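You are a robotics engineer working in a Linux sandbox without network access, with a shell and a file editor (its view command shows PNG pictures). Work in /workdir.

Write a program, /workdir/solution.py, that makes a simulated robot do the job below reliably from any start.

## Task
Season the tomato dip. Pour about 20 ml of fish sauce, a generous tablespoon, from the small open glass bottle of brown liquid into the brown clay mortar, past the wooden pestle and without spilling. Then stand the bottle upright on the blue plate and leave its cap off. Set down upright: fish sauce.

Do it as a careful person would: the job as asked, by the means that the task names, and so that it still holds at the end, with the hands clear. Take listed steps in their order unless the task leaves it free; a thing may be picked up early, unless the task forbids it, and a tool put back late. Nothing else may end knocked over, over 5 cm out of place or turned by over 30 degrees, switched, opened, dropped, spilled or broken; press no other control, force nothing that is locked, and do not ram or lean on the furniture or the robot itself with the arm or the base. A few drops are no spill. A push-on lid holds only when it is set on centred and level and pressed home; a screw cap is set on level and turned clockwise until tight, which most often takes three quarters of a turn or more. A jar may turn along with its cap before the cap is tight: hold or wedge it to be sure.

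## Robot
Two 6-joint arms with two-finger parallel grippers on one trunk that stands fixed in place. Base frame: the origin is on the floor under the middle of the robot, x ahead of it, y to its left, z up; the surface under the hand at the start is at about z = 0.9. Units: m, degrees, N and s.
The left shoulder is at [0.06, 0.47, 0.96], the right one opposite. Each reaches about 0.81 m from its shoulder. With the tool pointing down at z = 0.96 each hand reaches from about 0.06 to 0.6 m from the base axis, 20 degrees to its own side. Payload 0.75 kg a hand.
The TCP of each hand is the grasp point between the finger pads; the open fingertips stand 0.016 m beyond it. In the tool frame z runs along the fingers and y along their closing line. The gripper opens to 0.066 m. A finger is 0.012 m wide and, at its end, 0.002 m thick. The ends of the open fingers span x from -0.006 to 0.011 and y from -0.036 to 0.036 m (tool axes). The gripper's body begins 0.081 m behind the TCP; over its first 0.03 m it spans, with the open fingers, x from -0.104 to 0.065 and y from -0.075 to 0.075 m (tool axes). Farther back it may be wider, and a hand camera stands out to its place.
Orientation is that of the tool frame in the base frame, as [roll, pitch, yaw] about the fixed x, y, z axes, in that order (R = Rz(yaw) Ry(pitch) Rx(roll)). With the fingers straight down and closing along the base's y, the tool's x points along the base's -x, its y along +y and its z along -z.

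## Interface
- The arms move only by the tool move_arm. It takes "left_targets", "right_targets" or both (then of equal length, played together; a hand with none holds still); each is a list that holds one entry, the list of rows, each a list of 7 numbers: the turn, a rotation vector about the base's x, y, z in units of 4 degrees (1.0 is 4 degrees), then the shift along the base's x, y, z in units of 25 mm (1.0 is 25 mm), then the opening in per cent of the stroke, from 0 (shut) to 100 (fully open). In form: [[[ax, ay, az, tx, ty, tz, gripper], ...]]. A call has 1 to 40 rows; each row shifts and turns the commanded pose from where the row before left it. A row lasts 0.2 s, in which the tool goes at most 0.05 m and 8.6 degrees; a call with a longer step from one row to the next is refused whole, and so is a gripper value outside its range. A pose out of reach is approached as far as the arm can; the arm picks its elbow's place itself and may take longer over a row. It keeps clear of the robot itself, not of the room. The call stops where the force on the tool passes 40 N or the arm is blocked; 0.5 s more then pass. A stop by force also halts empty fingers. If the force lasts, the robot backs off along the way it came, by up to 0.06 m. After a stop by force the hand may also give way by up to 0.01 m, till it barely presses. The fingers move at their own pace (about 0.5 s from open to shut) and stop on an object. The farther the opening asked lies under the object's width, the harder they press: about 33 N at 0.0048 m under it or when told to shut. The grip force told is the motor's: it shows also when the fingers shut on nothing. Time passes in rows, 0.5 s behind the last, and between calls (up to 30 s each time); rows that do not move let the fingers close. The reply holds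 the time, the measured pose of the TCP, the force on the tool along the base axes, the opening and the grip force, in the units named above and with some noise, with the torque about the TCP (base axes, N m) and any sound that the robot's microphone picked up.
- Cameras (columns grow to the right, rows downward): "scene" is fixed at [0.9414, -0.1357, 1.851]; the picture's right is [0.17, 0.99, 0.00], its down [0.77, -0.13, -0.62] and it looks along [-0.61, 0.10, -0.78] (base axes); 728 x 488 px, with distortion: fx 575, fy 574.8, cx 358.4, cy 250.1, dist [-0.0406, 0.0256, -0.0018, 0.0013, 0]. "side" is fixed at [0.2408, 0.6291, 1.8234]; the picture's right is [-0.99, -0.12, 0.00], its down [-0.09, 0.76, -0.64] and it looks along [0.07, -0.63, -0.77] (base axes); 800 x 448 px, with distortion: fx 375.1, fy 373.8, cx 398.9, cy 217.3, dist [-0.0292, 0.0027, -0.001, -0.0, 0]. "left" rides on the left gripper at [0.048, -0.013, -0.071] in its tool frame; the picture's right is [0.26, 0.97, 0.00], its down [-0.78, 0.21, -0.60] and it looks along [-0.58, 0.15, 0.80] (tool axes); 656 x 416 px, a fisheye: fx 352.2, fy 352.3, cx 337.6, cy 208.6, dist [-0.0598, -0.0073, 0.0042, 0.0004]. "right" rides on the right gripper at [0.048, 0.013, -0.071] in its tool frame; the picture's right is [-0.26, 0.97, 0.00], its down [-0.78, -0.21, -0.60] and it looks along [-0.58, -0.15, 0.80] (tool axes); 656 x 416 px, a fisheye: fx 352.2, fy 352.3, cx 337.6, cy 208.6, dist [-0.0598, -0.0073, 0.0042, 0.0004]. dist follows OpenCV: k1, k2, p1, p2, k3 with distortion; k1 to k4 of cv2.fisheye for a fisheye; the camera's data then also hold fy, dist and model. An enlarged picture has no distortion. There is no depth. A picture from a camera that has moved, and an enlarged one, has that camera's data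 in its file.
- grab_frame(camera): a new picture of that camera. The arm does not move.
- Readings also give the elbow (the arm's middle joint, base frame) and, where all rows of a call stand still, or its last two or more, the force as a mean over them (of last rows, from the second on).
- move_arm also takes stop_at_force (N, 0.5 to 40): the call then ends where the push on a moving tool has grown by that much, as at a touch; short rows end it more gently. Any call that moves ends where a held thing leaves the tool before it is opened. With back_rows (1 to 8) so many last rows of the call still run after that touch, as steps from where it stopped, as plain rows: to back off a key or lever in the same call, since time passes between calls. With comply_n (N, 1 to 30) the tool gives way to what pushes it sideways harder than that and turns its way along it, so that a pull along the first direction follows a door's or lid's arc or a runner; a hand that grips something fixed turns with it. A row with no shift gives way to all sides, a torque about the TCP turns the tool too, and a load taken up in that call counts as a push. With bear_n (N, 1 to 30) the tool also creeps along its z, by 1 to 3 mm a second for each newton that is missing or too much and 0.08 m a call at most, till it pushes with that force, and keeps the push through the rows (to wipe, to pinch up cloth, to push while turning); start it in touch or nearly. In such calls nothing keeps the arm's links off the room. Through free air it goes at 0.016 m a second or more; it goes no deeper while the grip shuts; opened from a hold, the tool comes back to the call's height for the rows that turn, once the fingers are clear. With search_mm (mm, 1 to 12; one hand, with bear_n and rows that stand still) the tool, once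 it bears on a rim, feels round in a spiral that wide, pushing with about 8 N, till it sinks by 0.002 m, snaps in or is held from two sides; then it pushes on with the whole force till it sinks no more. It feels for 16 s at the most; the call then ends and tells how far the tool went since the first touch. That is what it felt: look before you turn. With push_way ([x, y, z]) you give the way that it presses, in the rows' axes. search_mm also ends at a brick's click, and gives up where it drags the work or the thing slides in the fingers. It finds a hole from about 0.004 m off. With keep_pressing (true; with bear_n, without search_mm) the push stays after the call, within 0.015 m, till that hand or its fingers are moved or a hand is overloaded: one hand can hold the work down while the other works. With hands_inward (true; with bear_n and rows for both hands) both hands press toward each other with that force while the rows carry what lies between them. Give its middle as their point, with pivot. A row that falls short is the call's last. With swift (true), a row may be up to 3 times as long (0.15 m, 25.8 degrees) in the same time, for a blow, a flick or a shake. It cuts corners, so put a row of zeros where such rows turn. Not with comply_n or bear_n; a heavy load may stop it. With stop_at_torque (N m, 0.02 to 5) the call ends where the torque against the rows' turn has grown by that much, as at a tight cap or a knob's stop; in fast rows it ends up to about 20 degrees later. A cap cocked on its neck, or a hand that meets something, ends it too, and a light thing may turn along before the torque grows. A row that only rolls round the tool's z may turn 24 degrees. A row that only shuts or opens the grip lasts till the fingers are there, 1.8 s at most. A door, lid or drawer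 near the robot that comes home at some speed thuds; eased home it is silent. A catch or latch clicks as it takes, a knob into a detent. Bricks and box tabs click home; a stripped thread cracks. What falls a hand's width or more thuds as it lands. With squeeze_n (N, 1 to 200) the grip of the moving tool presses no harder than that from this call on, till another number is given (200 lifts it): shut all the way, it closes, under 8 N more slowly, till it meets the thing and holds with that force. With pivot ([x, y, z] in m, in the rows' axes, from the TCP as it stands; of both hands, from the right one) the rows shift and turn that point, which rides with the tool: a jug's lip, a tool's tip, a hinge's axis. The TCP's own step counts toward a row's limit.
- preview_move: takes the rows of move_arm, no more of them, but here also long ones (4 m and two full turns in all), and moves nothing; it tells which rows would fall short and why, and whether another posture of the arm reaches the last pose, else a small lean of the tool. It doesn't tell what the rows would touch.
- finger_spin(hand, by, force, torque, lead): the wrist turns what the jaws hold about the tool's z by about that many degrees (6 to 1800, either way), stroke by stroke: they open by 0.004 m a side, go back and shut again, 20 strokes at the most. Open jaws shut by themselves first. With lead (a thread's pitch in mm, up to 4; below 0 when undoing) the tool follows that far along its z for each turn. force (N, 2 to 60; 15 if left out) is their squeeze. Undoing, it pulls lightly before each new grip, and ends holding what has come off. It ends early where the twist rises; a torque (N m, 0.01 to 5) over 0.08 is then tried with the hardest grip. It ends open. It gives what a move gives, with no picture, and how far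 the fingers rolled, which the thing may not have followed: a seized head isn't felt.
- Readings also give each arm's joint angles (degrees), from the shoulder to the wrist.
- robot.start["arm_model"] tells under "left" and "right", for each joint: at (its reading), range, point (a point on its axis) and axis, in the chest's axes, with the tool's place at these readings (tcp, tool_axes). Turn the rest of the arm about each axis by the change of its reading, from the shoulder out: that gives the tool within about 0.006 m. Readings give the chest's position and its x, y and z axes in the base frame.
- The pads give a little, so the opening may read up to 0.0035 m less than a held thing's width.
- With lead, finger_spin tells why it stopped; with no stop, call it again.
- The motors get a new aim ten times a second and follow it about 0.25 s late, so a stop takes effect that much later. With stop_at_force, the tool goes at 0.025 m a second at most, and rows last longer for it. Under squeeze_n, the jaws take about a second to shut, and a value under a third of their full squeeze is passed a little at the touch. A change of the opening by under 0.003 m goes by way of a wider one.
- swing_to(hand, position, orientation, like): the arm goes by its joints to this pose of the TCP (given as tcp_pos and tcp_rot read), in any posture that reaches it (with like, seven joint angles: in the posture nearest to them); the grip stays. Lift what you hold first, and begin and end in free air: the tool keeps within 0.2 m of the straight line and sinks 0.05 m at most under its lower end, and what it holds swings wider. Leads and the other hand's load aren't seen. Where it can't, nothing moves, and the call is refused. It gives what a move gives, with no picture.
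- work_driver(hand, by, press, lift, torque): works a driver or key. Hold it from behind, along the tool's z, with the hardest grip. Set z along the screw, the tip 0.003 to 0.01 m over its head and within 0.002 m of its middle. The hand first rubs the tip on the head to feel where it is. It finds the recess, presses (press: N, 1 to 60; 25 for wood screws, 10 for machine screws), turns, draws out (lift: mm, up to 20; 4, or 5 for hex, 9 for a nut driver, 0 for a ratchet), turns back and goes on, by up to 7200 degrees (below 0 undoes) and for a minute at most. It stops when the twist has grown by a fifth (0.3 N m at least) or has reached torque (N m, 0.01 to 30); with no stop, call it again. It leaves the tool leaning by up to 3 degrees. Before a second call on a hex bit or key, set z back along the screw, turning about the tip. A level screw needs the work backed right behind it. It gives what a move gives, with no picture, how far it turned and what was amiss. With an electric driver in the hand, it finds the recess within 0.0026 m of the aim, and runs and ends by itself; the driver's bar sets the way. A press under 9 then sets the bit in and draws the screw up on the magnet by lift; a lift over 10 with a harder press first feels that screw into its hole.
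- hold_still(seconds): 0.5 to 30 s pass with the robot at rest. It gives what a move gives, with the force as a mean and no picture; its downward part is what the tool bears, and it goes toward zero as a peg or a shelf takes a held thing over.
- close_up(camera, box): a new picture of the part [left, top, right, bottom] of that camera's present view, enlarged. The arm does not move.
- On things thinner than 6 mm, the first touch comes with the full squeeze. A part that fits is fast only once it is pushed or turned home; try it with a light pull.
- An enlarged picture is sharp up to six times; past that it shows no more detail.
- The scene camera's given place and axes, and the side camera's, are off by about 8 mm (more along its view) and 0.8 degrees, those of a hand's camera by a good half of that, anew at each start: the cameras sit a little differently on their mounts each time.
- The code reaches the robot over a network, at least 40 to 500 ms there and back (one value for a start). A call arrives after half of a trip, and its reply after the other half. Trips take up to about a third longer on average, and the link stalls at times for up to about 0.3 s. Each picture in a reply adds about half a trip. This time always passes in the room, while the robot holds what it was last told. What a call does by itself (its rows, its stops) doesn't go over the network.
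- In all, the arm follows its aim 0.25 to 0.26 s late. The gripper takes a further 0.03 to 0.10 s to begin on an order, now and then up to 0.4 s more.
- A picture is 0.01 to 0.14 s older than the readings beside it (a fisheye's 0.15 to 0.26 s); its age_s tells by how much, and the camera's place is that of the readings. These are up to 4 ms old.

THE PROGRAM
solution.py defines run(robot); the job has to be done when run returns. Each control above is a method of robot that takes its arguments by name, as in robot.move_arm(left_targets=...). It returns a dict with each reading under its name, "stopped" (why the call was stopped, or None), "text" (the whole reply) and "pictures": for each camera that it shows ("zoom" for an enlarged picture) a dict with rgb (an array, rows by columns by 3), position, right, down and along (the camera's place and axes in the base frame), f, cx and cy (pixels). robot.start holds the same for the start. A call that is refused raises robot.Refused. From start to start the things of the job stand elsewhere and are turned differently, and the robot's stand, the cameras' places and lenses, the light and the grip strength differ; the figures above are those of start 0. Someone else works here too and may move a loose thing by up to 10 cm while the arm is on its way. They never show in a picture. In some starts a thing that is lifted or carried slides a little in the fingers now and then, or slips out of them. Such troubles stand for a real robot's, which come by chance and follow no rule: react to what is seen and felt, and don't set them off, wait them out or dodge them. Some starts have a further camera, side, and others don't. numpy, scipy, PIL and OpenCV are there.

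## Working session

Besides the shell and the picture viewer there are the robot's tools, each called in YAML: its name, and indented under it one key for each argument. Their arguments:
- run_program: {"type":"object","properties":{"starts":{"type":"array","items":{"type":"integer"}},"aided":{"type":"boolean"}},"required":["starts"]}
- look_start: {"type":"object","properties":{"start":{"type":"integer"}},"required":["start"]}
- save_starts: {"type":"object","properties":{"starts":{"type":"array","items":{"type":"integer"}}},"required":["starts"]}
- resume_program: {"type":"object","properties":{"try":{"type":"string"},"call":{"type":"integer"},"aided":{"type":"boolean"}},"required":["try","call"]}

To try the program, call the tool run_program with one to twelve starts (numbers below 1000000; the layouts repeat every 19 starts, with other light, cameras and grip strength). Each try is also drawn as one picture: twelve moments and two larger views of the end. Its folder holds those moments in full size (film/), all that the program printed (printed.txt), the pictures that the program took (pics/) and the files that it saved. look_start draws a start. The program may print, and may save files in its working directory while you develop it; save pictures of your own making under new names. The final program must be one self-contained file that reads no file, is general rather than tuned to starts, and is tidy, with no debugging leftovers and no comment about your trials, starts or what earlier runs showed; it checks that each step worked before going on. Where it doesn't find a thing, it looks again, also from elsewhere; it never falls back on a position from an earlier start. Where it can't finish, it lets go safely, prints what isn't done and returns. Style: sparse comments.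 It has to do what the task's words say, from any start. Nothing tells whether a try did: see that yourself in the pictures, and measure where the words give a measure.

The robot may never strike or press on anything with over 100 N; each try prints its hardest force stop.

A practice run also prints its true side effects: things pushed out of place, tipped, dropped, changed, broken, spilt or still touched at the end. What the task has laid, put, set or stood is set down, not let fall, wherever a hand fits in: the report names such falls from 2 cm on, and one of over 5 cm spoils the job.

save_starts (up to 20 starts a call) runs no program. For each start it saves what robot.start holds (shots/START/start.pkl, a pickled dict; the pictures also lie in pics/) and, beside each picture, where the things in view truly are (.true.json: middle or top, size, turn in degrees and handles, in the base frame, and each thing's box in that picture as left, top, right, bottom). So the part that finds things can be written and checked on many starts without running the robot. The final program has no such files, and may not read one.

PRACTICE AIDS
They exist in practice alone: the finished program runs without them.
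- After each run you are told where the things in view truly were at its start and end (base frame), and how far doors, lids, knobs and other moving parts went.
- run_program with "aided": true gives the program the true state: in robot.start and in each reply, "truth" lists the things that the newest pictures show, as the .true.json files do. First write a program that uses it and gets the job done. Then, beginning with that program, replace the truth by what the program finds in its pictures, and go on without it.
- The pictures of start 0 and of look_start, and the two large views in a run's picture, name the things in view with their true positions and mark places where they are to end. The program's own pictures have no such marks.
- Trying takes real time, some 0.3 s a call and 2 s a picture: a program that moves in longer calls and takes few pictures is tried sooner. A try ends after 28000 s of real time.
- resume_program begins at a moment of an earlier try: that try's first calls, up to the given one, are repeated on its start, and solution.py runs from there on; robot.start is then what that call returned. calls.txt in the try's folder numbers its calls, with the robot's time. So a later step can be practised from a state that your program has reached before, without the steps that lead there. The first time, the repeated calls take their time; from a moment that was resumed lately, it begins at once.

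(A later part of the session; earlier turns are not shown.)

run_program:
  starts: [200,201,202,203,204,205,206,207,208,209]

```text
start 200: the program ran to its end; ended at 273 s after 279 calls; force stops 0; side effects: none; picture: runs/030_start200/film.png
truly, at the start (base frame, m): fish sauce bottle middle [0.468, 0.118, 0.986], turned -58.0 degrees; clay mortar middle [0.47, -0.05, 0.981], turned -90.0 degrees; dinner plate middle [0.363, 0.332, 0.912], turned -9.0 degrees; kitchen scale tare button middle [0.584, 0.51, 0.919], slid to -0.0 (shut 0.0, open 0.002)
truly, at the end (base frame, m): fish sauce bottle middle [0.366, 0.327, 0.993], turned -5.0 degrees; clay mortar middle [0.47, -0.05, 0.981], turned -90.0 degrees; dinner plate middle [0.363, 0.332, 0.912], turned -9.0 degrees; kitchen scale tare button middle [0.584, 0.51, 0.919], slid to -0.0 (shut 0.0, open 0.002); tongs middle [0.686, 0.435, 0.915], turned 2.0 degrees; kitchen scale middle [0.67, 0.565, 0.909], turned -90.0 degrees
truly, parts that move: kitchen scale tare button slides from 0 (shut) to 2 (open) mm: -0 at the start, -0 to -0 on the way, -0 at the end
Trouble: the bottle slid in the fingers.
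Poured 18.9 ml; the bottle stands on the plate.
END 279 272.5 cpu 13.982032199

start 201: the program ran to its end; ended at 229 s after 185 calls; force stops 0; side effects: none; picture: runs/030_start201/film.png
truly, at the start (base frame, m): fish sauce bottle middle [0.434, -0.093, 0.986], turned -60.0 degrees; clay mortar middle [0.47, -0.25, 0.981], turned -90.0 degrees; dinner plate middle [0.361, 0.16, 0.912], turned 8.0 degrees; spring onion slice middle [0.428, -0.27, 0.946], turned -126.0 degrees; roasted shallot piece middle [0.44, -0.284, 0.939], turned -49.0 degrees; spring onion slice middle [0.451, -0.27, 0.951], turned 153.0 degrees; roasted chilli middle [0.431, -0.267, 0.939], turned -50.0 degrees; spring onion slice middle [0.44, -0.263, 0.945], turned -137.0 degrees; roasted garlic clove middle [0.424, -0.249, 0.944], turned -108.0 degrees; roasted shallot piece middle [0.463, -0.288, 0.933], turned -101.0 degrees; roasted shallot piece middle [0.455, -0.275, 0.937], turned -6.0 degrees; roasted shallot piece middle [0.423, -0.232, 0.953], turned -108.0 degrees; roasted shallot piece middle [0.435, -0.253, 0.937], turned -31.0 degrees; spring onion slice middle [0.436, -0.236, 0.948], turned -168.0 degrees; roasted shallot piece middle [0.476, -0.283, 0.931], turned -16.0 degrees; roasted chilli middle [0.451, -0.26, 0.932], turned -61.0 degrees
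truly, at the end (base frame, m): fish sauce bottle middle [0.353, 0.157, 0.993], turned -15.0 degrees; clay mortar middle [0.47, -0.25, 0.981], turned -90.0 degrees; dinner plate middle [0.361, 0.16, 0.912], turned 8.0 degrees; spring onion slice middle [0.43, -0.271, 0.945], turned -129.0 degrees; roasted shallot piece middle [0.441, -0.284, 0.938], turned -48.0 degrees; spring onion slice middle [0.453, -0.271, 0.95], turned 148.0 degrees; roasted chilli middle [0.432, -0.267, 0.939], turned -49.0 degrees; spring onion slice middle [0.441, -0.263, 0.943], turned -142.0 degrees; roasted shallot piece middle [0.463, -0.288, 0.932], turned -101.0 degrees; roasted garlic clove middle [0.425, -0.249, 0.943], turned -111.0 degrees; roasted shallot piece middle [0.456, -0.275, 0.936], turned -5.0 degrees; roasted shallot piece middle [0.423, -0.233, 0.951], turned -103.0 degrees; roasted shallot piece middle [0.436, -0.254, 0.935], turned -32.0 degrees; spring onion slice middle [0.435, -0.237, 0.948], turned 179.0 degrees; roasted shallot piece middle [0.476, -0.283, 0.93], turned -15.0 degrees; roasted chilli middle [0.452, -0.261, 0.932], turned -66.0 degrees
truly, parts that move: kitchen scale tare button slides from 0 (shut) to 2 (open) mm: -0 at the start, -0 to -0 on the way, -0 at the end
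Poured 19.3 ml; the bottle stands on the plate.
END 185 227.9 cpu 8.816220213

start 202: the program ran to its end; ended at 277 s after 273 calls; force stops 0; side effects: none; picture: runs/030_start202/film.png
truly, at the start (base frame, m): fish sauce bottle middle [0.479, -0.13, 0.986], turned -9.0 degrees; clay mortar middle [0.52, -0.3, 0.981], turned -90.0 degrees; dinner plate middle [0.43, 0.092, 0.912], turned -3.0 degrees; spring onion slice middle [0.478, -0.32, 0.946], turned -126.0 degrees; roasted shallot piece middle [0.49, -0.334, 0.939], turned -49.0 degrees; roasted chilli middle [0.481, -0.317, 0.939], turned -50.0 degrees; spring onion slice middle [0.478, -0.298, 0.95], turned -135.0 degrees; roasted garlic clove middle [0.474, -0.299, 0.944], turned -108.0 degrees; spring onion slice middle [0.49, -0.313, 0.945], turned -137.0 degrees; spring onion slice middle [0.501, -0.32, 0.951], turned 153.0 degrees; roasted shallot piece middle [0.473, -0.282, 0.953], turned -108.0 degrees; roasted shallot piece middle [0.485, -0.303, 0.937], turned -31.0 degrees; roasted shallot piece middle [0.505, -0.325, 0.937], turned -6.0 degrees; spring onion slice middle [0.486, -0.286, 0.948], turned -168.0 degrees; roasted chilli middle [0.501, -0.31, 0.932], turned -61.0 degrees; roasted shallot piece middle [0.485, -0.267, 0.951], turned 48.0 degrees
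truly, at the end (base frame, m): fish sauce bottle middle [0.437, 0.1, 0.993], turned 26.0 degrees; clay mortar middle [0.52, -0.3, 0.981], turned -90.0 degrees; dinner plate middle [0.43, 0.092, 0.912], turned -3.0 degrees; spring onion slice middle [0.48, -0.321, 0.945], turned -130.0 degrees; roasted shallot piece middle [0.49, -0.334, 0.939], turned -49.0 degrees; roasted chilli middle [0.482, -0.317, 0.939], turned -49.0 degrees; spring onion slice middle [0.48, -0.303, 0.945], turned -122.0 degrees; roasted garlic clove middle [0.474, -0.299, 0.943], turned -111.0 degrees; spring onion slice middle [0.503, -0.321, 0.95], turned 150.0 degrees; spring onion slice middle [0.491, -0.313, 0.943], turned -144.0 degrees; roasted shallot piece middle [0.473, -0.283, 0.952], turned -104.0 degrees; roasted shallot piece middle [0.486, -0.304, 0.935], turned -33.0 degrees; spring onion slice middle [0.485, -0.287, 0.948], turned 179.0 degrees; roasted shallot piece middle [0.506, -0.325, 0.936], turned -5.0 degrees; roasted chilli middle [0.501, -0.311, 0.933], turned -66.0 degrees; roasted shallot piece middle [0.485, -0.268, 0.95], turned 46.0 degrees
truly, parts that move: kitchen scale tare button slides from 0 (shut) to 2 (open) mm: -0 at the start, -0 to -0 on the way, -0 at the end
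Trouble: the bottle slid in the fingers.
Poured 20.1 ml; the bottle stands on the plate.
END 273 277.0 cpu 13.643128865

start 203: the program ran to its end; ended at 211 s after 201 calls; force stops 0; side effects: none; picture: runs/030_start203/film.png
truly, at the start (base frame, m): fish sauce bottle middle [0.367, -0.131, 0.986], turned -42.0 degrees; clay mortar middle [0.47, -0.3, 0.981], turned -90.0 degrees; dinner plate middle [0.358, 0.117, 0.912], turned 177.0 degrees; spring onion slice middle [0.428, -0.32, 0.946], turned -126.0 degrees; roasted shallot piece middle [0.44, -0.334, 0.939], turned -49.0 degrees; spring onion slice middle [0.451, -0.32, 0.951], turned 153.0 degrees; roasted chilli middle [0.431, -0.317, 0.939], turned -50.0 degrees; spring onion slice middle [0.44, -0.313, 0.945], turned -137.0 degrees; roasted garlic clove middle [0.424, -0.299, 0.944], turned -108.0 degrees; roasted shallot piece middle [0.423, -0.282, 0.953], turned -108.0 degrees; roasted shallot piece middle [0.455, -0.325, 0.937], turned -6.0 degrees; roasted shallot piece middle [0.463, -0.338, 0.933], turned -101.0 degrees; roasted shallot piece middle [0.435, -0.303, 0.937], turned -31.0 degrees; spring onion slice middle [0.436, -0.286, 0.948], turned -168.0 degrees; roasted chilli middle [0.451, -0.31, 0.932], turned -61.0 degrees; wooden pestle middle [0.529, -0.273, 1.058], turned -168.0 degrees
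truly, at the end (base frame, m): fish sauce bottle middle [0.358, 0.113, 0.993], turned -28.0 degrees; clay mortar middle [0.47, -0.3, 0.981], turned -90.0 degrees; dinner plate middle [0.358, 0.117, 0.912], turned 177.0 degrees; spring onion slice middle [0.429, -0.321, 0.945], turned -130.0 degrees; roasted shallot piece middle [0.44, -0.334, 0.939], turned -49.0 degrees; spring onion slice middle [0.452, -0.321, 0.95], turned 150.0 degrees; roasted chilli middle [0.432, -0.317, 0.939], turned -50.0 degrees; spring onion slice middle [0.441, -0.313, 0.943], turned -143.0 degrees; roasted garlic clove middle [0.424, -0.299, 0.943], turned -111.0 degrees; roasted shallot piece middle [0.423, -0.283, 0.952], turned -104.0 degrees; roasted shallot piece middle [0.456, -0.325, 0.936], turned -6.0 degrees; roasted shallot piece middle [0.463, -0.338, 0.932], turned -100.0 degrees; roasted shallot piece middle [0.436, -0.304, 0.935], turned -33.0 degrees; spring onion slice middle [0.436, -0.287, 0.948], turned -179.0 degrees; roasted chilli middle [0.451, -0.311, 0.932], turned -64.0 degrees; roasted shallot piece middle [0.476, -0.333, 0.93], turned -11.0 degrees
truly, parts that move: kitchen scale tare button slides from 0 (shut) to 2 (open) mm: -0 at the start, -0 to -0 on the way, -0 at the end
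Poured 17.9 ml; the bottle stands on the plate.
END 201 210.4 cpu 9.296432225

start 204: the program ran to its end; ended at 170 s after 159 calls; force stops 0; side effects: none; picture: runs/030_start204/film.png
truly, at the start (base frame, m): fish sauce bottle middle [0.473, -0.122, 0.986], turned 100.0 degrees; clay mortar middle [0.47, -0.3, 0.981], turned -90.0 degrees; dinner plate middle [0.41, 0.07, 0.912], turned -90.0 degrees; spring onion slice middle [0.428, -0.32, 0.946], turned -126.0 degrees; wooden pestle middle [0.529, -0.273, 1.058], turned -168.0 degrees; kitchen scale tare button middle [0.584, 0.26, 0.919], slid to -0.0 (shut 0.0, open 0.002); top drawer middle [0.497, -0.5, 0.779], slid to 0.0 (shut 0.0, open 0.475)
truly, at the end (base frame, m): fish sauce bottle middle [0.42, 0.069, 0.993], turned 141.0 degrees; clay mortar middle [0.47, -0.3, 0.981], turned -90.0 degrees; dinner plate middle [0.41, 0.07, 0.912], turned -90.0 degrees; spring onion slice middle [0.429, -0.321, 0.946], turned -128.0 degrees; wooden pestle middle [0.529, -0.273, 1.057], turned -167.0 degrees; top drawer middle [0.497, -0.5, 0.779], slid to 0.0 (shut 0.0, open 0.475); kitchen scale tare button middle [0.584, 0.26, 0.919], slid to -0.0 (shut 0.0, open 0.002)
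truly, parts that move: kitchen scale tare button slides from 0 (shut) to 2 (open) mm: -0 at the start, -0 to -0 on the way, -0 at the end; top drawer slides from 0 (shut) to 475 (open) mm: 0 at the start, 0 to 0 on the way, 0 at the end
Poured 17.9 ml; the bottle stands on the plate.
END 159 169.2 cpu 8.038097348

start 205: the program ran to its end; ended at 278 s after 240 calls; force stops 0; side effects: none; picture: runs/030_start205/film.png
truly, at the start (base frame, m): fish sauce bottle middle [0.461, -0.076, 0.986], turned 98.0 degrees; clay mortar middle [0.47, -0.25, 0.981], turned -90.0 degrees; dinner plate middle [0.41, 0.12, 0.912], turned -90.0 degrees; spring onion slice middle [0.428, -0.27, 0.946], turned -126.0 degrees; spring onion slice middle [0.451, -0.27, 0.951], turned 153.0 degrees; wooden pestle middle [0.529, -0.223, 1.058], turned -168.0 degrees; kitchen scale tare button middle [0.584, 0.31, 0.919], slid to -0.0 (shut 0.0, open 0.002); top drawer middle [0.497, -0.45, 0.779], slid to 0.0 (shut 0.0, open 0.475)
truly, at the end (base frame, m): fish sauce bottle middle [0.411, 0.117, 0.993], turned 135.0 degrees; clay mortar middle [0.47, -0.25, 0.981], turned -90.0 degrees; dinner plate middle [0.41, 0.12, 0.912], turned -90.0 degrees; spring onion slice middle [0.453, -0.272, 0.95], turned 146.0 degrees; wooden pestle middle [0.529, -0.223, 1.057], turned -168.0 degrees; kitchen scale tare button middle [0.584, 0.31, 0.919], slid to -0.0 (shut 0.0, open 0.002)
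truly, parts that move: kitchen scale tare button slides from 0 (shut) to 2 (open) mm: -0 at the start, -0 to -0 on the way, -0 at the end; top drawer slides from 0 (shut) to 475 (open) mm: 0 at the start, 0 to 0 on the way, 0 at the end
Poured 20.1 ml; the bottle stands on the plate.
END 240 277.3 cpu 11.415957826

start 206: the program ran to its end; ended at 155 s after 155 calls; force stops 0; side effects: none; picture: runs/030_start206/film.png
truly, at the start (base frame, m): fish sauce bottle middle [0.45, -0.091, 0.986], turned -126.0 degrees; clay mortar middle [0.47, -0.25, 0.981], turned -90.0 degrees; dinner plate middle [0.366, 0.171, 0.912], turned -172.0 degrees; spring onion slice middle [0.428, -0.27, 0.946], turned -126.0 degrees; spring onion slice middle [0.451, -0.27, 0.951], turned 153.0 degrees; roasted chilli middle [0.431, -0.267, 0.939], turned -50.0 degrees; spring onion slice middle [0.44, -0.263, 0.945], turned -137.0 degrees; spring onion slice middle [0.428, -0.248, 0.95], turned -135.0 degrees; roasted garlic clove middle [0.424, -0.249, 0.944], turned -108.0 degrees; roasted shallot piece middle [0.455, -0.275, 0.937], turned -6.0 degrees; roasted shallot piece middle [0.435, -0.253, 0.937], turned -31.0 degrees; roasted shallot piece middle [0.423, -0.232, 0.953], turned -108.0 degrees; spring onion slice middle [0.436, -0.236, 0.948], turned -168.0 degrees; roasted chilli middle [0.451, -0.26, 0.932], turned -61.0 degrees; roasted garlic clove middle [0.444, -0.24, 0.939], turned -131.0 degrees; wooden pestle middle [0.529, -0.223, 1.058], turned -168.0 degrees
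truly, at the end (base frame, m): fish sauce bottle middle [0.362, 0.163, 0.993], turned -72.0 degrees; clay mortar middle [0.47, -0.25, 0.981], turned -90.0 degrees; dinner plate middle [0.366, 0.171, 0.912], turned -172.0 degrees; spring onion slice middle [0.431, -0.272, 0.945], turned -130.0 degrees; spring onion slice middle [0.457, -0.287, 0.941], turned 143.0 degrees; roasted chilli middle [0.432, -0.266, 0.939], turned -42.0 degrees; spring onion slice middle [0.441, -0.262, 0.943], turned -123.0 degrees; spring onion slice middle [0.43, -0.252, 0.946], turned -117.0 degrees; roasted garlic clove middle [0.424, -0.249, 0.944], turned -109.0 degrees; roasted shallot piece middle [0.457, -0.273, 0.935], turned -5.0 degrees; roasted shallot piece middle [0.435, -0.253, 0.936], turned -28.0 degrees; roasted shallot piece middle [0.423, -0.232, 0.952], turned -106.0 degrees; spring onion slice middle [0.436, -0.237, 0.947], turned -178.0 degrees; roasted chilli middle [0.45, -0.26, 0.93], turned -40.0 degrees; roasted garlic clove middle [0.444, -0.24, 0.939], turned -131.0 degrees; wooden pestle middle [0.529, -0.223, 1.057], turned -167.0 degrees
truly, parts that move: kitchen scale tare button slides from 0 (shut) to 2 (open) mm: -0 at the start, -0 to -0 on the way, -0 at the end
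Poured 18.1 ml; the bottle stands on the plate.
END 155 154.7 cpu 7.933706959

start 207: the program ran to its end; ended at 328 s after 217 calls; force stops 0; side effects: none; picture: runs/030_start207/film.png
truly, at the start (base frame, m): fish sauce bottle middle [0.422, -0.069, 0.986], turned 64.0 degrees; clay mortar middle [0.52, -0.25, 0.981], turned -90.0 degrees; dinner plate middle [0.46, 0.12, 0.912], turned -90.0 degrees; spring onion slice middle [0.478, -0.27, 0.946], turned -126.0 degrees; spring onion slice middle [0.501, -0.27, 0.951], turned 153.0 degrees; spring onion slice middle [0.49, -0.263, 0.945], turned -137.0 degrees; roasted shallot piece middle [0.473, -0.232, 0.953], turned -108.0 degrees; roasted shallot piece middle [0.505, -0.275, 0.937], turned -6.0 degrees; spring onion slice middle [0.486, -0.236, 0.948], turned -168.0 degrees; roasted garlic clove middle [0.494, -0.24, 0.939], turned -131.0 degrees; spring onion slice middle [0.528, -0.272, 0.938], turned -105.0 degrees; roasted shallot piece middle [0.485, -0.217, 0.951], turned 48.0 degrees; wooden pestle middle [0.579, -0.223, 1.058], turned -168.0 degrees; roasted shallot piece middle [0.546, -0.276, 0.935], turned -5.0 degrees; roasted shallot piece middle [0.498, -0.218, 0.944], turned 56.0 degrees; kitchen scale tare button middle [0.634, 0.31, 0.919], slid to -0.0 (shut 0.0, open 0.002)
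truly, at the end (base frame, m): fish sauce bottle middle [0.455, 0.117, 0.993], turned 83.0 degrees; clay mortar middle [0.52, -0.25, 0.981], turned -90.0 degrees; dinner plate middle [0.46, 0.12, 0.912], turned -90.0 degrees; spring onion slice middle [0.48, -0.271, 0.945], turned -131.0 degrees; roasted shallot piece middle [0.49, -0.284, 0.939], turned -49.0 degrees; spring onion slice middle [0.502, -0.27, 0.95], turned 163.0 degrees; spring onion slice middle [0.491, -0.263, 0.943], turned -143.0 degrees; roasted shallot piece middle [0.506, -0.275, 0.936], turned -4.0 degrees; roasted shallot piece middle [0.473, -0.233, 0.951], turned -103.0 degrees; spring onion slice middle [0.485, -0.237, 0.948], turned 178.0 degrees; roasted garlic clove middle [0.493, -0.24, 0.939], turned -126.0 degrees; spring onion slice middle [0.528, -0.271, 0.937], turned -110.0 degrees; roasted shallot piece middle [0.485, -0.218, 0.95], turned 46.0 degrees; roasted shallot piece middle [0.546, -0.276, 0.935], turned -6.0 degrees; wooden pestle middle [0.579, -0.223, 1.057], turned -168.0 degrees; roasted shallot piece middle [0.498, -0.218, 0.943], turned 53.0 degrees
truly, parts that move: kitchen scale tare button slides from 0 (shut) to 2 (open) mm: -0 at the start, -0 to -0 on the way, -0 at the end
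Poured 19.3 ml; the bottle stands on the plate.
END 217 325.9 cpu 10.966512218

start 208: the program ran to its end; ended at 487 s after 432 calls; force stops 0; side effects: none; picture: runs/030_start208/film.png
truly, at the start (base frame, m): fish sauce bottle middle [0.457, -0.078, 0.986], turned 158.0 degrees; clay mortar middle [0.52, -0.25, 0.981], turned -90.0 degrees; dinner plate middle [0.414, 0.135, 0.912], turned -91.0 degrees; spring onion slice middle [0.478, -0.27, 0.946], turned -126.0 degrees; roasted chilli middle [0.481, -0.267, 0.939], turned -50.0 degrees; spring onion slice middle [0.501, -0.27, 0.951], turned 153.0 degrees; spring onion slice middle [0.49, -0.263, 0.945], turned -137.0 degrees; spring onion slice middle [0.478, -0.248, 0.95], turned -135.0 degrees; roasted garlic clove middle [0.474, -0.249, 0.944], turned -108.0 degrees; roasted shallot piece middle [0.473, -0.232, 0.953], turned -108.0 degrees; roasted shallot piece middle [0.505, -0.275, 0.937], turned -6.0 degrees; roasted shallot piece middle [0.485, -0.253, 0.937], turned -31.0 degrees; spring onion slice middle [0.486, -0.236, 0.948], turned -168.0 degrees; roasted chilli middle [0.501, -0.26, 0.932], turned -61.0 degrees; roasted garlic clove middle [0.482, -0.235, 0.937], turned -59.0 degrees; roasted garlic clove middle [0.494, -0.24, 0.939], turned -131.0 degrees
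truly, at the end (base frame, m): fish sauce bottle middle [0.414, 0.132, 0.993], turned 173.0 degrees; clay mortar middle [0.52, -0.25, 0.981], turned -90.0 degrees; dinner plate middle [0.414, 0.135, 0.912], turned -91.0 degrees; spring onion slice middle [0.479, -0.271, 0.945], turned -130.0 degrees; roasted chilli middle [0.482, -0.267, 0.939], turned -51.0 degrees; spring onion slice middle [0.502, -0.27, 0.95], turned 159.0 degrees; spring onion slice middle [0.484, -0.255, 0.945], turned -115.0 degrees; roasted garlic clove middle [0.475, -0.249, 0.943], turned -111.0 degrees; roasted shallot piece middle [0.506, -0.275, 0.937], turned -4.0 degrees; roasted shallot piece middle [0.473, -0.233, 0.952], turned -103.0 degrees; spring onion slice middle [0.485, -0.237, 0.948], turned 179.0 degrees; roasted shallot piece middle [0.485, -0.218, 0.95], turned 46.0 degrees; wooden pestle middle [0.579, -0.223, 1.057], turned -168.0 degrees; kitchen scale tare button middle [0.634, 0.31, 0.919], slid to -0.0 (shut 0.0, open 0.002); top drawer middle [0.547, -0.45, 0.779], slid to 0.0 (shut 0.0, open 0.475)
truly, parts that move: kitchen scale tare button slides from 0 (shut) to 2 (open) mm: -0 at the start, -0 to -0 on the way, -0 at the end; top drawer slides from 0 (shut) to 475 (open) mm: 0 at the start, 0 to 0 on the way, 0 at the end
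Trouble: the bottle slid in the fingers.
Poured 20.1 ml; the bottle stands on the plate.
END 432 485.4 cpu 18.505268588

start 209: the program ran to its end; ended at 398 s after 347 calls; force stops 0; side effects: none; picture: runs/030_start209/film.png
truly, at the start (base frame, m): fish sauce bottle middle [0.37, -0.08, 0.986], turned -115.0 degrees; clay mortar middle [0.47, -0.25, 0.981], turned -90.0 degrees; dinner plate middle [0.382, 0.256, 0.912], turned -174.0 degrees; spring onion slice middle [0.428, -0.27, 0.946], turned -126.0 degrees; roasted shallot piece middle [0.44, -0.284, 0.939], turned -49.0 degrees; spring onion slice middle [0.451, -0.27, 0.951], turned 153.0 degrees; roasted chilli middle [0.431, -0.267, 0.939], turned -50.0 degrees; spring onion slice middle [0.44, -0.263, 0.945], turned -137.0 degrees; roasted garlic clove middle [0.424, -0.249, 0.944], turned -108.0 degrees; roasted shallot piece middle [0.463, -0.288, 0.933], turned -101.0 degrees; roasted shallot piece middle [0.455, -0.275, 0.937], turned -6.0 degrees; roasted shallot piece middle [0.423, -0.232, 0.953], turned -108.0 degrees; roasted shallot piece middle [0.435, -0.253, 0.937], turned -31.0 degrees; spring onion slice middle [0.481, -0.283, 0.937], turned -93.0 degrees; spring onion slice middle [0.436, -0.236, 0.948], turned -168.0 degrees; roasted shallot piece middle [0.476, -0.283, 0.931], turned -16.0 degrees
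truly, at the end (base frame, m): fish sauce bottle middle [0.375, 0.254, 0.993], turned -83.0 degrees; clay mortar middle [0.47, -0.25, 0.981], turned -90.0 degrees; dinner plate middle [0.382, 0.256, 0.912], turned -174.0 degrees; spring onion slice middle [0.43, -0.271, 0.945], turned -130.0 degrees; roasted shallot piece middle [0.441, -0.284, 0.939], turned -49.0 degrees; spring onion slice middle [0.453, -0.271, 0.95], turned 150.0 degrees; roasted chilli middle [0.432, -0.266, 0.938], turned -50.0 degrees; spring onion slice middle [0.441, -0.263, 0.942], turned -143.0 degrees; roasted shallot piece middle [0.463, -0.287, 0.932], turned -101.0 degrees; roasted shallot piece middle [0.456, -0.275, 0.936], turned -5.0 degrees; roasted garlic clove middle [0.425, -0.249, 0.942], turned -112.0 degrees; spring onion slice middle [0.433, -0.249, 0.944], turned -125.0 degrees; roasted shallot piece middle [0.423, -0.233, 0.951], turned -103.0 degrees; roasted shallot piece middle [0.437, -0.254, 0.934], turned -33.0 degrees; spring onion slice middle [0.48, -0.283, 0.937], turned -89.0 degrees; spring onion slice middle [0.435, -0.237, 0.948], turned 178.0 degrees
truly, parts that move: kitchen scale tare button slides from 0 (shut) to 2 (open) mm: -0 at the start, -0 to -0 on the way, -0 at the end
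Trouble: the bottle slid in the fingers.
Trouble: the right arm does not reach the plate.
Poured 18.9 ml; the bottle stands on the plate.
END 347 396.9 cpu 18.358494694
```

```bash
cd /workdir; python3 dev/sm.py 030
```

```text
030_start200: left again#15 hold#35(69/0/1) =0.0 [7@85.2: 1.6 1.4 0.0 1.7 1.4 1.5 1.0 0.0 @85.5] est10.0 hold#102(78/-5/0) =4.9 [4@84.8: 0.5 0.0 1.3 1.6 0.9 0.0 1.7 @86.2] est12.4 hold#145(80/-5/1)! =15.0  «Trouble: the bottle slid in the fingers.»MOVED#150 hold#157(85/-6/1)! low-0 left hold#210(66/1/0) =14.8 [3@84.9: 0.5 0.0 2.5 @85.8] est19.0 hold#246(66/-6/3) =18.9 low-4 
030_start201: right hold#30(69/-1/0) =0.0 [6@84.8: 0.8 1.3 1.9 1.7 0.8 0.0 @84.9] est10.9 =11.0 [6@85.4: 1.0 1.4 1.2 @85.5] est17.1 =16.8 [5@85.9: 1.3 @85.9] est19.5 =19.3 low-5 
030_start202: right again#16 hold#37(69/0/0) =0.0 hold#49(84/-6/2)! [12@86.7: 1.2 1.1 1.1 0.3 1.7 1.9 1.2 0.7 0.8 @87.6] est11.2 hold#119(86/-6/4)! =10.8  «Trouble: the bottle slid in the fingers.»MOVED#124 hold#128(89/-6/4)! low1 right hold#174(69/0/1) =8.9 [2@85.8: 0.5 0.0 1.4 @87.2] est11.5 hold#210(70/-2/1) =15.4 hold#215(74/-5/1) [5@87.5: 1.0 1.5 1.4 @87.5] est19.7 =20.1 low-4 
030_start203: right again#15 hold#37(69/0/0) =0.0 [3@83.7: 1.0 0.0 0.0 0.0 1.9 1.2 1.1 0.0 1.1 @85.8] est9.4 =6.3 [3@85.1: 0.9 0.0 0.0 1.2 1.9 0.8 0.0 @85.8] est13.2 =11.0 [5@85.3: 0.8 0.0 1.9 1.9 @86.3] est18.0 =17.9 low-2 
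030_start204: right again#18 hold#39(70/0/1) =0.0 ~[7@85.1: 0.5 0.0 1.8 1.9 1.8 1.9 @86.3] est10.8 =13.2 [6@87.0: 1.5 1.8 @87.0] est17.9 =17.9 low-3 
030_start205: right hold#28(69/0/0) =0.0 [8@85.6: 1.0 0.6 1.4 1.4 0.8 0.0 @86.5] est9.3 hold#90(73/-1/2) =13.8 hold#95(78/-1/4) ~[7@86.4: 0.8 0.5 0.0 @86.5] est16.4 =14.6 [5@86.5: 1.2 0.8 0.0 @86.5] est18.3 =16.6 [7@87.2: 0.9 0.4 1.1 @87.3] est21.0 hold#208(82/-1/6)! =20.1 hold#218(88/-1/8)! low-4 
030_start206: right again#16 hold#39(66/0/2) =0.0 [3@83.3: 1.4 1.4 0.5 0.4 1.5 1.7 1.9 1.6 @84.0] est12.1 =16.4 [7@84.5: 1.3 1.3 @84.5] est19.8 =18.1 low8 
030_start207: right again#19 hold#42(65/2/1) =0.0 [5@83.9: 0.5 0.8 0.0 1.3 0.5 0.0 @84.7] est9.1 =5.1 [5@84.9: 1.1 1.1 0.0 @85.0] est11.3 =8.5 [5@85.5: 1.9 @85.5] est13.9 =14.0 [6@86.2: 1.9 @86.2] est19.6 =19.3 low-4 
030_start208: right again#16 hold#40(84/-3/0)! low-0 hold#81(72/-1/1) =0.0 [9@85.4: 1.0 0.0 1.9 1.9 1.8 0.5 0.0 @86.2] est10.3 hold#147(74/-3/0) =6.9 hold#152(78/-5/1) [9@87.5: 1.2 1.2 1.2 1.3 @87.5] est13.8 hold#195(86/-6/2)! =9.9  «Trouble: the bottle slid in the fingers.»MOVED#201 low1 right hold#251(98/-1/0)! low1 hold#291(99/2/2)! low2 hold#330(70/0/2) hold#339(73/-7/2) =9.7 [2@86.1: 1.0 1.9 1.7 @86.2] est16.1 =16.4 [6@86.6: 1.4 @86.6] est18.8 =20.1 low0 
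030_start209: right hold#27(69/0/1) =0.0 [8@85.7: 1.3 1.7 1.6 0.0 0.0 1.5 1.0 @86.3] est11.0 hold#88(86/-1/3)! =14.4  «Trouble: the bottle slid in the fingers.»low-0 right hold#149(67/1/1) =14.8 [4@85.1: 1.2 0.0 @85.2] est17.0 hold#183(70/0/2) =15.0 hold#188(76/0/5) [9@86.6: 0.9 0.0 @86.6] est16.7 =15.8 hold#232(83/0/7)! [7@86.9: 0.9 1.4 @86.9] est19.6 hold#264(90/3/14)! =18.9  «Trouble: the right arm does not reach the plate.»low1 left hold#319(69/-1/1) hold#326(70/-4/0) low-3 
```

View /workdir/runs/030_start209/film.png

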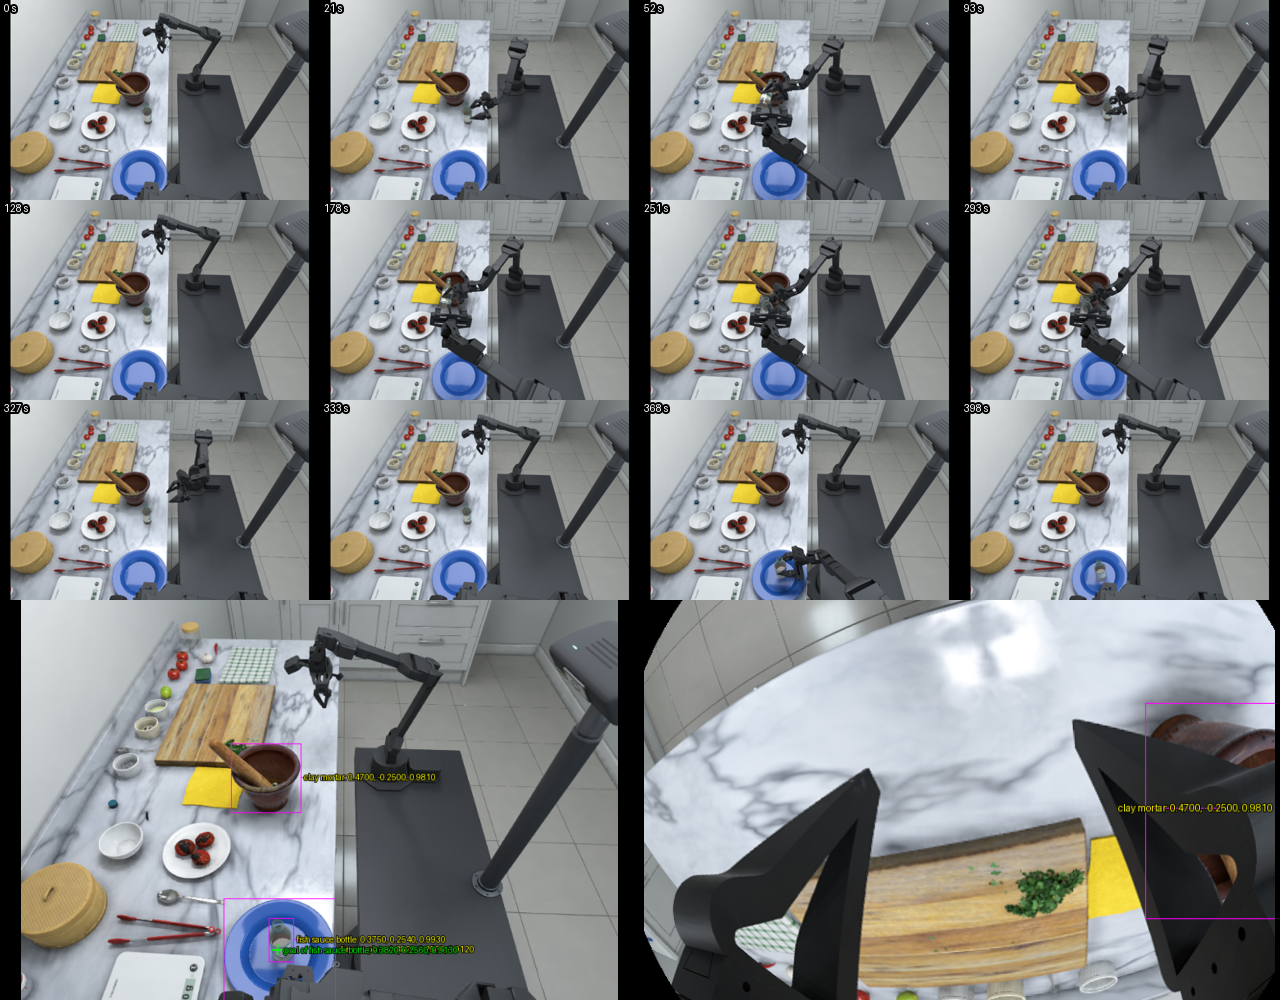

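```bash
cd /workdir && ls runs | sed 's/_.*//' | uniq -c | tail -14; for r in 019 020 021 022 023 024 025 026 027; do for d in runs/${r}_*; do echo "== $d: $(head -c 300 $d/printed.txt | tr '\n' ' ')"; done; done | cut -c1-260; ls -t dev | head -30 | tr '\n' ' '; grep -v 'roll \|view_shifted' runs/030_start206/trace.txt | cut -c1-190 | sed -n 1,62p
```

```text
      1 017
     10 018
      1 019
      1 020
      1 021
      1 022
      1 023
      1 024
      1 025
      1 026
      1 027
      6 028
      9 029
     10 030
== runs/020_start105: ('roasted chilli', (0.022, 0.011, 0.008)) [5, -17, 32] ('roasted chilli', (0.024, 0.009, 0.007)) [-12, -10, 35] ('roasted chilli', (0.024, 0.01, 0.007)) [-29, 13, 31] ('roasted chilli', (0.026, 0.011, 0.008)) [-36, -16, 37] ('roasted garl
== runs/021_start105: 
== runs/022_start105: 
== runs/023_start109: 
== runs/024_start105: 
== runs/025_start105: 
== runs/026_start63: 
== runs/027_start63: 
ae.py mb4.py mb3.py mb2.py mb.py rim1.py rim0.py rimhook.py mock5.py aim.py sm.py cmp2.py peekhook.py mock4.py cmp.py peek.py fall.py pours4.py pours2.py pieces.py heap.py weigh2.py t15.py pours.py hook.py pours3.py low.py weigh.py mock3.py inhand.py [  1   0.0] find_mortar  -> ([ 0.4575 -0.2465  0.9   ] 0.807076) 
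[  1   0.0] locate  -> None mortar [ 0.4575 -0.2465  0.9   ]
[  2   0.0] find_mortar  -> ([ 0.4595 -0.2495  0.9   ] 0.8111057) 
[  3   0.0] find_mortar  -> ([ 0.465 -0.248  0.9  ] 0.8404431) 
[  3   0.0] locate_pestle () -> None 20
[  4   0.0] find_plate  -> ([0.3615 0.1775 0.9   ] 0.7869873) 
[  4   0.0] locate  -> None plate [0.3615 0.1775 0.9   ]
[  6   0.0] spot_bottle scene ([ 0.4414 -0.0869  0.8999] 1.0000) [0.5    0.3889 1.    ]
[  6   0.0] locate  -> None bottle [ 0.4414 -0.0869  0.8999]
[  6   0.0] choose_arm () -> right [-1, -1]
[  7   7.2] swing (right [ 80.3985  34.0381  58.3709 108.2655 -94.3822 -86.0305]) -> None q [ 80.2624  33.9838  59.4084 108.5048 -93.8337 -85.7807]
[  9   7.2] spot_bottle scene ([ 0.4413 -0.0867  0.8999] 1.0000) [0.4444 0.3889 1.    ]
[  9   7.2] locate  -> None bottle [ 0.4413 -0.0867  0.8999]
[ 13  12.0] sight  -> ([ 0.4463 -0.1081  0.8812] [ 0.0585 -0.0223  0.998 ]) [0.5278 0.6944 0.6429] tcp [ 0.3215 -0.053   1.0096]
[ 14  12.0] spot_bottle scene ([ 0.4377 -0.096   0.8901] 0.8929) [0.5556 0.3889 0.8929]
[ 15  12.0] spot_bottle side ([ 0.4457 -0.079   0.8901] 0.8214) [0.     0.0833 0.8214]
[ 16  12.0] find_mortar  -> ([ 0.4705 -0.274   0.89  ] 0.83449024) 
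[ 16  12.0] locate  -> None mortar [ 0.4705 -0.274   0.89  ]
[ 16  12.0] close_in ( right) -> False trim [ 0.1209 -3.5713 -0.3427]
[ 21  16.7] sight  -> ([ 0.4534 -0.1093  0.8901] [ 0.0016 -0.0086  1.    ]) [0.6389 0.9722 0.6429] tcp [ 0.3344 -0.0785  0.9982]
[ 26  22.6] sight  -> ([ 0.4538 -0.1078  0.8921] [ 0.0041 -0.0103  0.9999]) [0.9167 0.9444 0.6429] tcp [ 0.398  -0.0944  0.9788]
[ 29  25.5] sight  -> ([ 0.4541 -0.1066  0.8927] [ 0.0025 -0.0037  1.    ]) [0.75   0.8056 0.5714] tcp [ 0.429  -0.1019  0.9705]
[ 34  30.2] sight  -> ([ 0.4542 -0.1056  0.893 ] [ 0.0005 -0.008   1.    ]) [0.8333 0.5833 0.5   ] tcp [ 0.454  -0.1085  0.96  ]
[ 34  30.2] close_in ( right) -> True trim [ 0.4403 -4.1676 -1.2489]
[ 35  30.2] spot_bottle scene ([ 0.4546 -0.1079  0.8932] 0.9643) [0.4444 0.3333 0.9643]
[ 36  30.2] spot_bottle side ([ 0.4552 -0.1113  0.8931] 0.5714) [0.     0.0833 0.5714]
[ 39  34.4] sight  -> ([ 0.4539 -0.1087  0.917 ] [ 0.0081 -0.0047  1.    ]) [0.75   0.3889 0.5   ] tcp [ 0.4549 -0.1092  0.9835]
[ 39  34.4] measure_hold () -> True h 0.0665 out -0.0004 lean 1.8 w 0.0487
[ 40  34.4] find_mortar  -> ([ 0.4725 -0.2665  0.893 ] 0.8066947) 
[ 40  34.4] locate  -> None mortar [ 0.4725 -0.2665  0.893 ]
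[ 44  40.3] find_mortar  -> ([ 0.4725 -0.2705  0.893 ] 0.7122203) 
[ 44  40.3] locate  -> None mortar [ 0.4725 -0.2705  0.893 ]
[ 44  40.3] has_moved ( mortar) -> False 
[ 44  40.3] carry_to_mortar () -> (100 0 1 0.0600 20.0000) 
[ 46  42.5] sight  -> ([ 0.4893 -0.0427  1.0017] [-0.0042 -0.001   1.    ]) [0.6944 0.5278 0.5714] tcp [ 0.4896 -0.0428  1.0682]
[ 46  42.5] measure_hold () -> True h 0.0665 out -0.0005 lean 1.7 w 0.0487
[ 47  45.2] swing (left [ -29.8695   19.3192   57.3847  -58.3224   53.3531 -105.735 ]) -> None q [ -29.6603   19.5189   58.1649  -57.7144   53.8141 -105.257 ]
[ 49  45.2] sauce_level  -> (0.0693 0.7345) 
[ 49  45.2] read_level () -> 0.0693 [0.4722 0.3333 1.    ]
[ 49  45.2] measure_dose  -> None poured 0.0
[ 50  45.2] find_mortar  -> ([ 0.4725 -0.27    0.893 ] 0.70432365) 
[ 50  45.2] locate  -> None mortar [ 0.4725 -0.27    0.893 ]
[ 50  45.2] has_moved ( mortar) -> False 
[ 52  51.6] sight  -> ([ 0.5091 -0.0511  1.0723] [-0.1921 -0.8796  0.4352]) [0.8611 0.3333 0.5714] tcp [ 0.4968 -0.1098  1.101 ]
[ 52  51.6] measure_hold () -> True h 0.0665 out -0.0005 lean 1.9 w 0.0487
[ 53  51.6] find_mortar  -> ([ 0.471 -0.27   0.893] 0.683524) 
[ 53  51.6] locate  -> None mortar [ 0.471 -0.27   0.893]
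[ 53  51.6] has_moved ( mortar) -> False 
[ 61  62.6] stream () -> 0.0000 tilt 82.32
[ 64  64.0] stream () -> 0.0000 tilt 82.41
[ 67  65.4] stream () -> 1.4220 tilt 83.33
[ 70  66.5] stream () -> 1.4311 tilt 83.33
[ 73  67.5] stream () -> 0.4979 tilt 83.33
[ 76  68.9] stream () -> 0.3738 tilt 83.40
[ 79  70.4] stream () -> 1.4529 tilt 83.99
[ 82  71.4] stream () -> 1.6894 tilt 83.99
[ 85  72.4] stream () -> 1.8700 tilt 83.99
[ 88  73.5] stream () -> 1.6411 tilt 83.99
[ 89  76.3] trickle () -> None est 12.1
[ 92  84.3] sight  -> ([ 0.489  -0.0484  0.991 ] [0.0103 0.0206 0.9997]) [0.6389 0.5556 0.5714] tcp [ 0.4903 -0.0469  1.0575]
[ 92  84.3] measure_hold () -> True h 0.0665 out -0.0006 lean 1.7 w 0.0487
[ 94  84.3] sauce_level  -> (0.0612 0.8373) 
```

```bash
cd /workdir && cat dev/weigh.py dev/weigh2.py | cut -c1-220 | head -70; grep -rl -i "spil" runs/*/printed.txt | head; ls runs | head -80 | tr '\n' ' '
```

```text
from PIL import Image
def _weigh(self, tag):
    arm = self.arm
    mark, foot, az = self.plan_stand(arm, np.array([0.675, 0.55, self.counter + 0.02]))
    self.hover(foot, az)
    R = self.upright(az)
    p = foot - R @ self.held[0]
    arm.go(p + 0.018 * UP, R, 0.002, step=0.006)
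    self.lower(p - 0.025 * UP, R)
    arm.move((arm.p + 0.002 * UP, arm.R))
    arm.grip(100)
    self.held = None
    self.robot.hold_still(seconds=1.5)
    for cam in self.fixed:
        Image.fromarray(cam.zoom(np.array([0.6, 0.56, 0.92]), 0.1)['rgb']).save(f'scale_{tag}_{cam.name}.png')
    seen = self.sight(arm, foot, UP, 0.04)
    if seen: arm.go(seen[0] + GRIP_Z * UP, side_grip(az), 0.003, step=0.006)
    arm.grip(0)
    self.held = self.in_hand()
    arm.move((arm.p + 0.035 * UP, arm.R), step=0.008)
    self.check_hold()

def _attempt(self):
    global DOSE_ML
    self.survey()
    self.pick(self.choose_arm())
    _weigh(self, 0)
    for k in range(1, 5):
        plan = self.carry_to_mortar()
        self.arm.read(self.robot.hold_still(seconds=1.5))
        self.check_hold()
        self.measure_dose(plan)
        DOSE_ML = self.poured + (20, 9, 5, 12)[k - 1]
        self.pour(plan)
        self.arm.read(self.robot.hold_still(seconds=1.5))
        self.check_hold()
        self.measure_dose(plan)
        _weigh(self, k)
    self.dosed = True
    self.stand_on_plate()
    self.withdraw()
Job.attempt = _attempt


from PIL import Image
def _weigh(self, tag):
    arm = self.arm
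    mark, foot, az = self.plan_stand(arm, np.array([0.675, 0.55, self.counter + 0.02]))
    self.hover(foot, az)
    R = self.upright(az)
    p = foot - R @ self.held[0]
    arm.go(p + 0.03 * UP, R, step=0.006)
    self.lower(p, R)
    arm.grip(100)
    self.held = None
    self.robot.hold_still(seconds=1.5)
    for cam in self.fixed:
        Image.fromarray(cam.zoom(np.array([0.6, 0.56, 0.92]), 0.1)['rgb']).save(f'scale_{tag}_{cam.name}.png')
    Image.fromarray(self.eyes[arm].zoom(foot + 0.03 * UP, 0.05)['rgb']).save(f'scale_{tag}_hand.png')
    seen = self.sight(arm, foot, UP, 0.04)
    if seen: arm.go(seen[0] + GRIP_Z * UP, side_grip(az), 0.003, step=0.006)
    arm.grip(0)
    self.held = self.in_hand()
    arm.move((arm.p + 0.035 * UP, arm.R), step=0.008)
    self.check_hold()


def _to(goal):
002_start10 002_start17 002_start4 003_start17 004_start17 005_start17 006_start21 006_start22 006_start23 008_start1 008_start17 008_start6 009_start1 009_start12 009_start19 009_start2 009_start26 009_start6 010_start39 010_start42 010_start44 010_start47 010_start48 010_start51 011_start57 011_start62 011_start63 011_start65 011_start69 011_start74 012_start8 013_start27 013_start8 014_start27 014_start63 015_start40 015_start41 015_start43 015_start45 015_start46 015_start48 015_start49 015_start8 016_start41 016_start46 016_start49 016_start50 016_start52 016_start53 016_start54 016_start55 016_start56 016_start58 017_start63 018_start100 018_start101 018_start102 018_start103 018_start104 018_start105 018_start106 018_start107 018_start108 018_start109 019_start105 020_start105 021_start105 022_start105 023_start109 024_start105 025_start105 026_start63 027_start63 028_start100 028_start101 028_start103 028_start105 028_start107 028_start109 029_start100 
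```

```bash
cd /workdir && ls runs/026_start63 runs/027_start63 runs/025_start105 | tr '\n' ' '; grep -h 'read_level' runs/026_start63/trace.txt runs/027_start63/trace.txt | cut -c1-80; python3 - <<'E'
import glob,cv2,numpy as np
fs=sorted(glob.glob('/workdir/runs/027_start63/scale_*'))
print(fs)
ims=[]
for f in fs:
    im=cv2.resize(cv2.imread(f),(400,400)); cv2.putText(im,f.split('/')[-1],(4,20),0,.6,(255,0,255),2); ims.append(im)
while len(ims)%3: ims.append(ims[0]*0)
cv2.imwrite('/workdir/pics/a.png',np.hstack([np.vstack(ims[i:i+3]) for i in range(0,len(ims),3)]))
E
```

```text
runs/025_start105: calls.txt film film.png pics printed.txt solution.py  runs/026_start63: calls.txt film film.png printed.txt solution.py  runs/027_start63: calls.txt film film.png printed.txt solution.py []grep: runs/026_start63/trace.txt: No such file or directory
grep: runs/027_start63/trace.txt: No such file or directory
Traceback (most recent call last):
  File "<stdin>", line 8, in <module>
ValueError: need at least one array to concatenate
```

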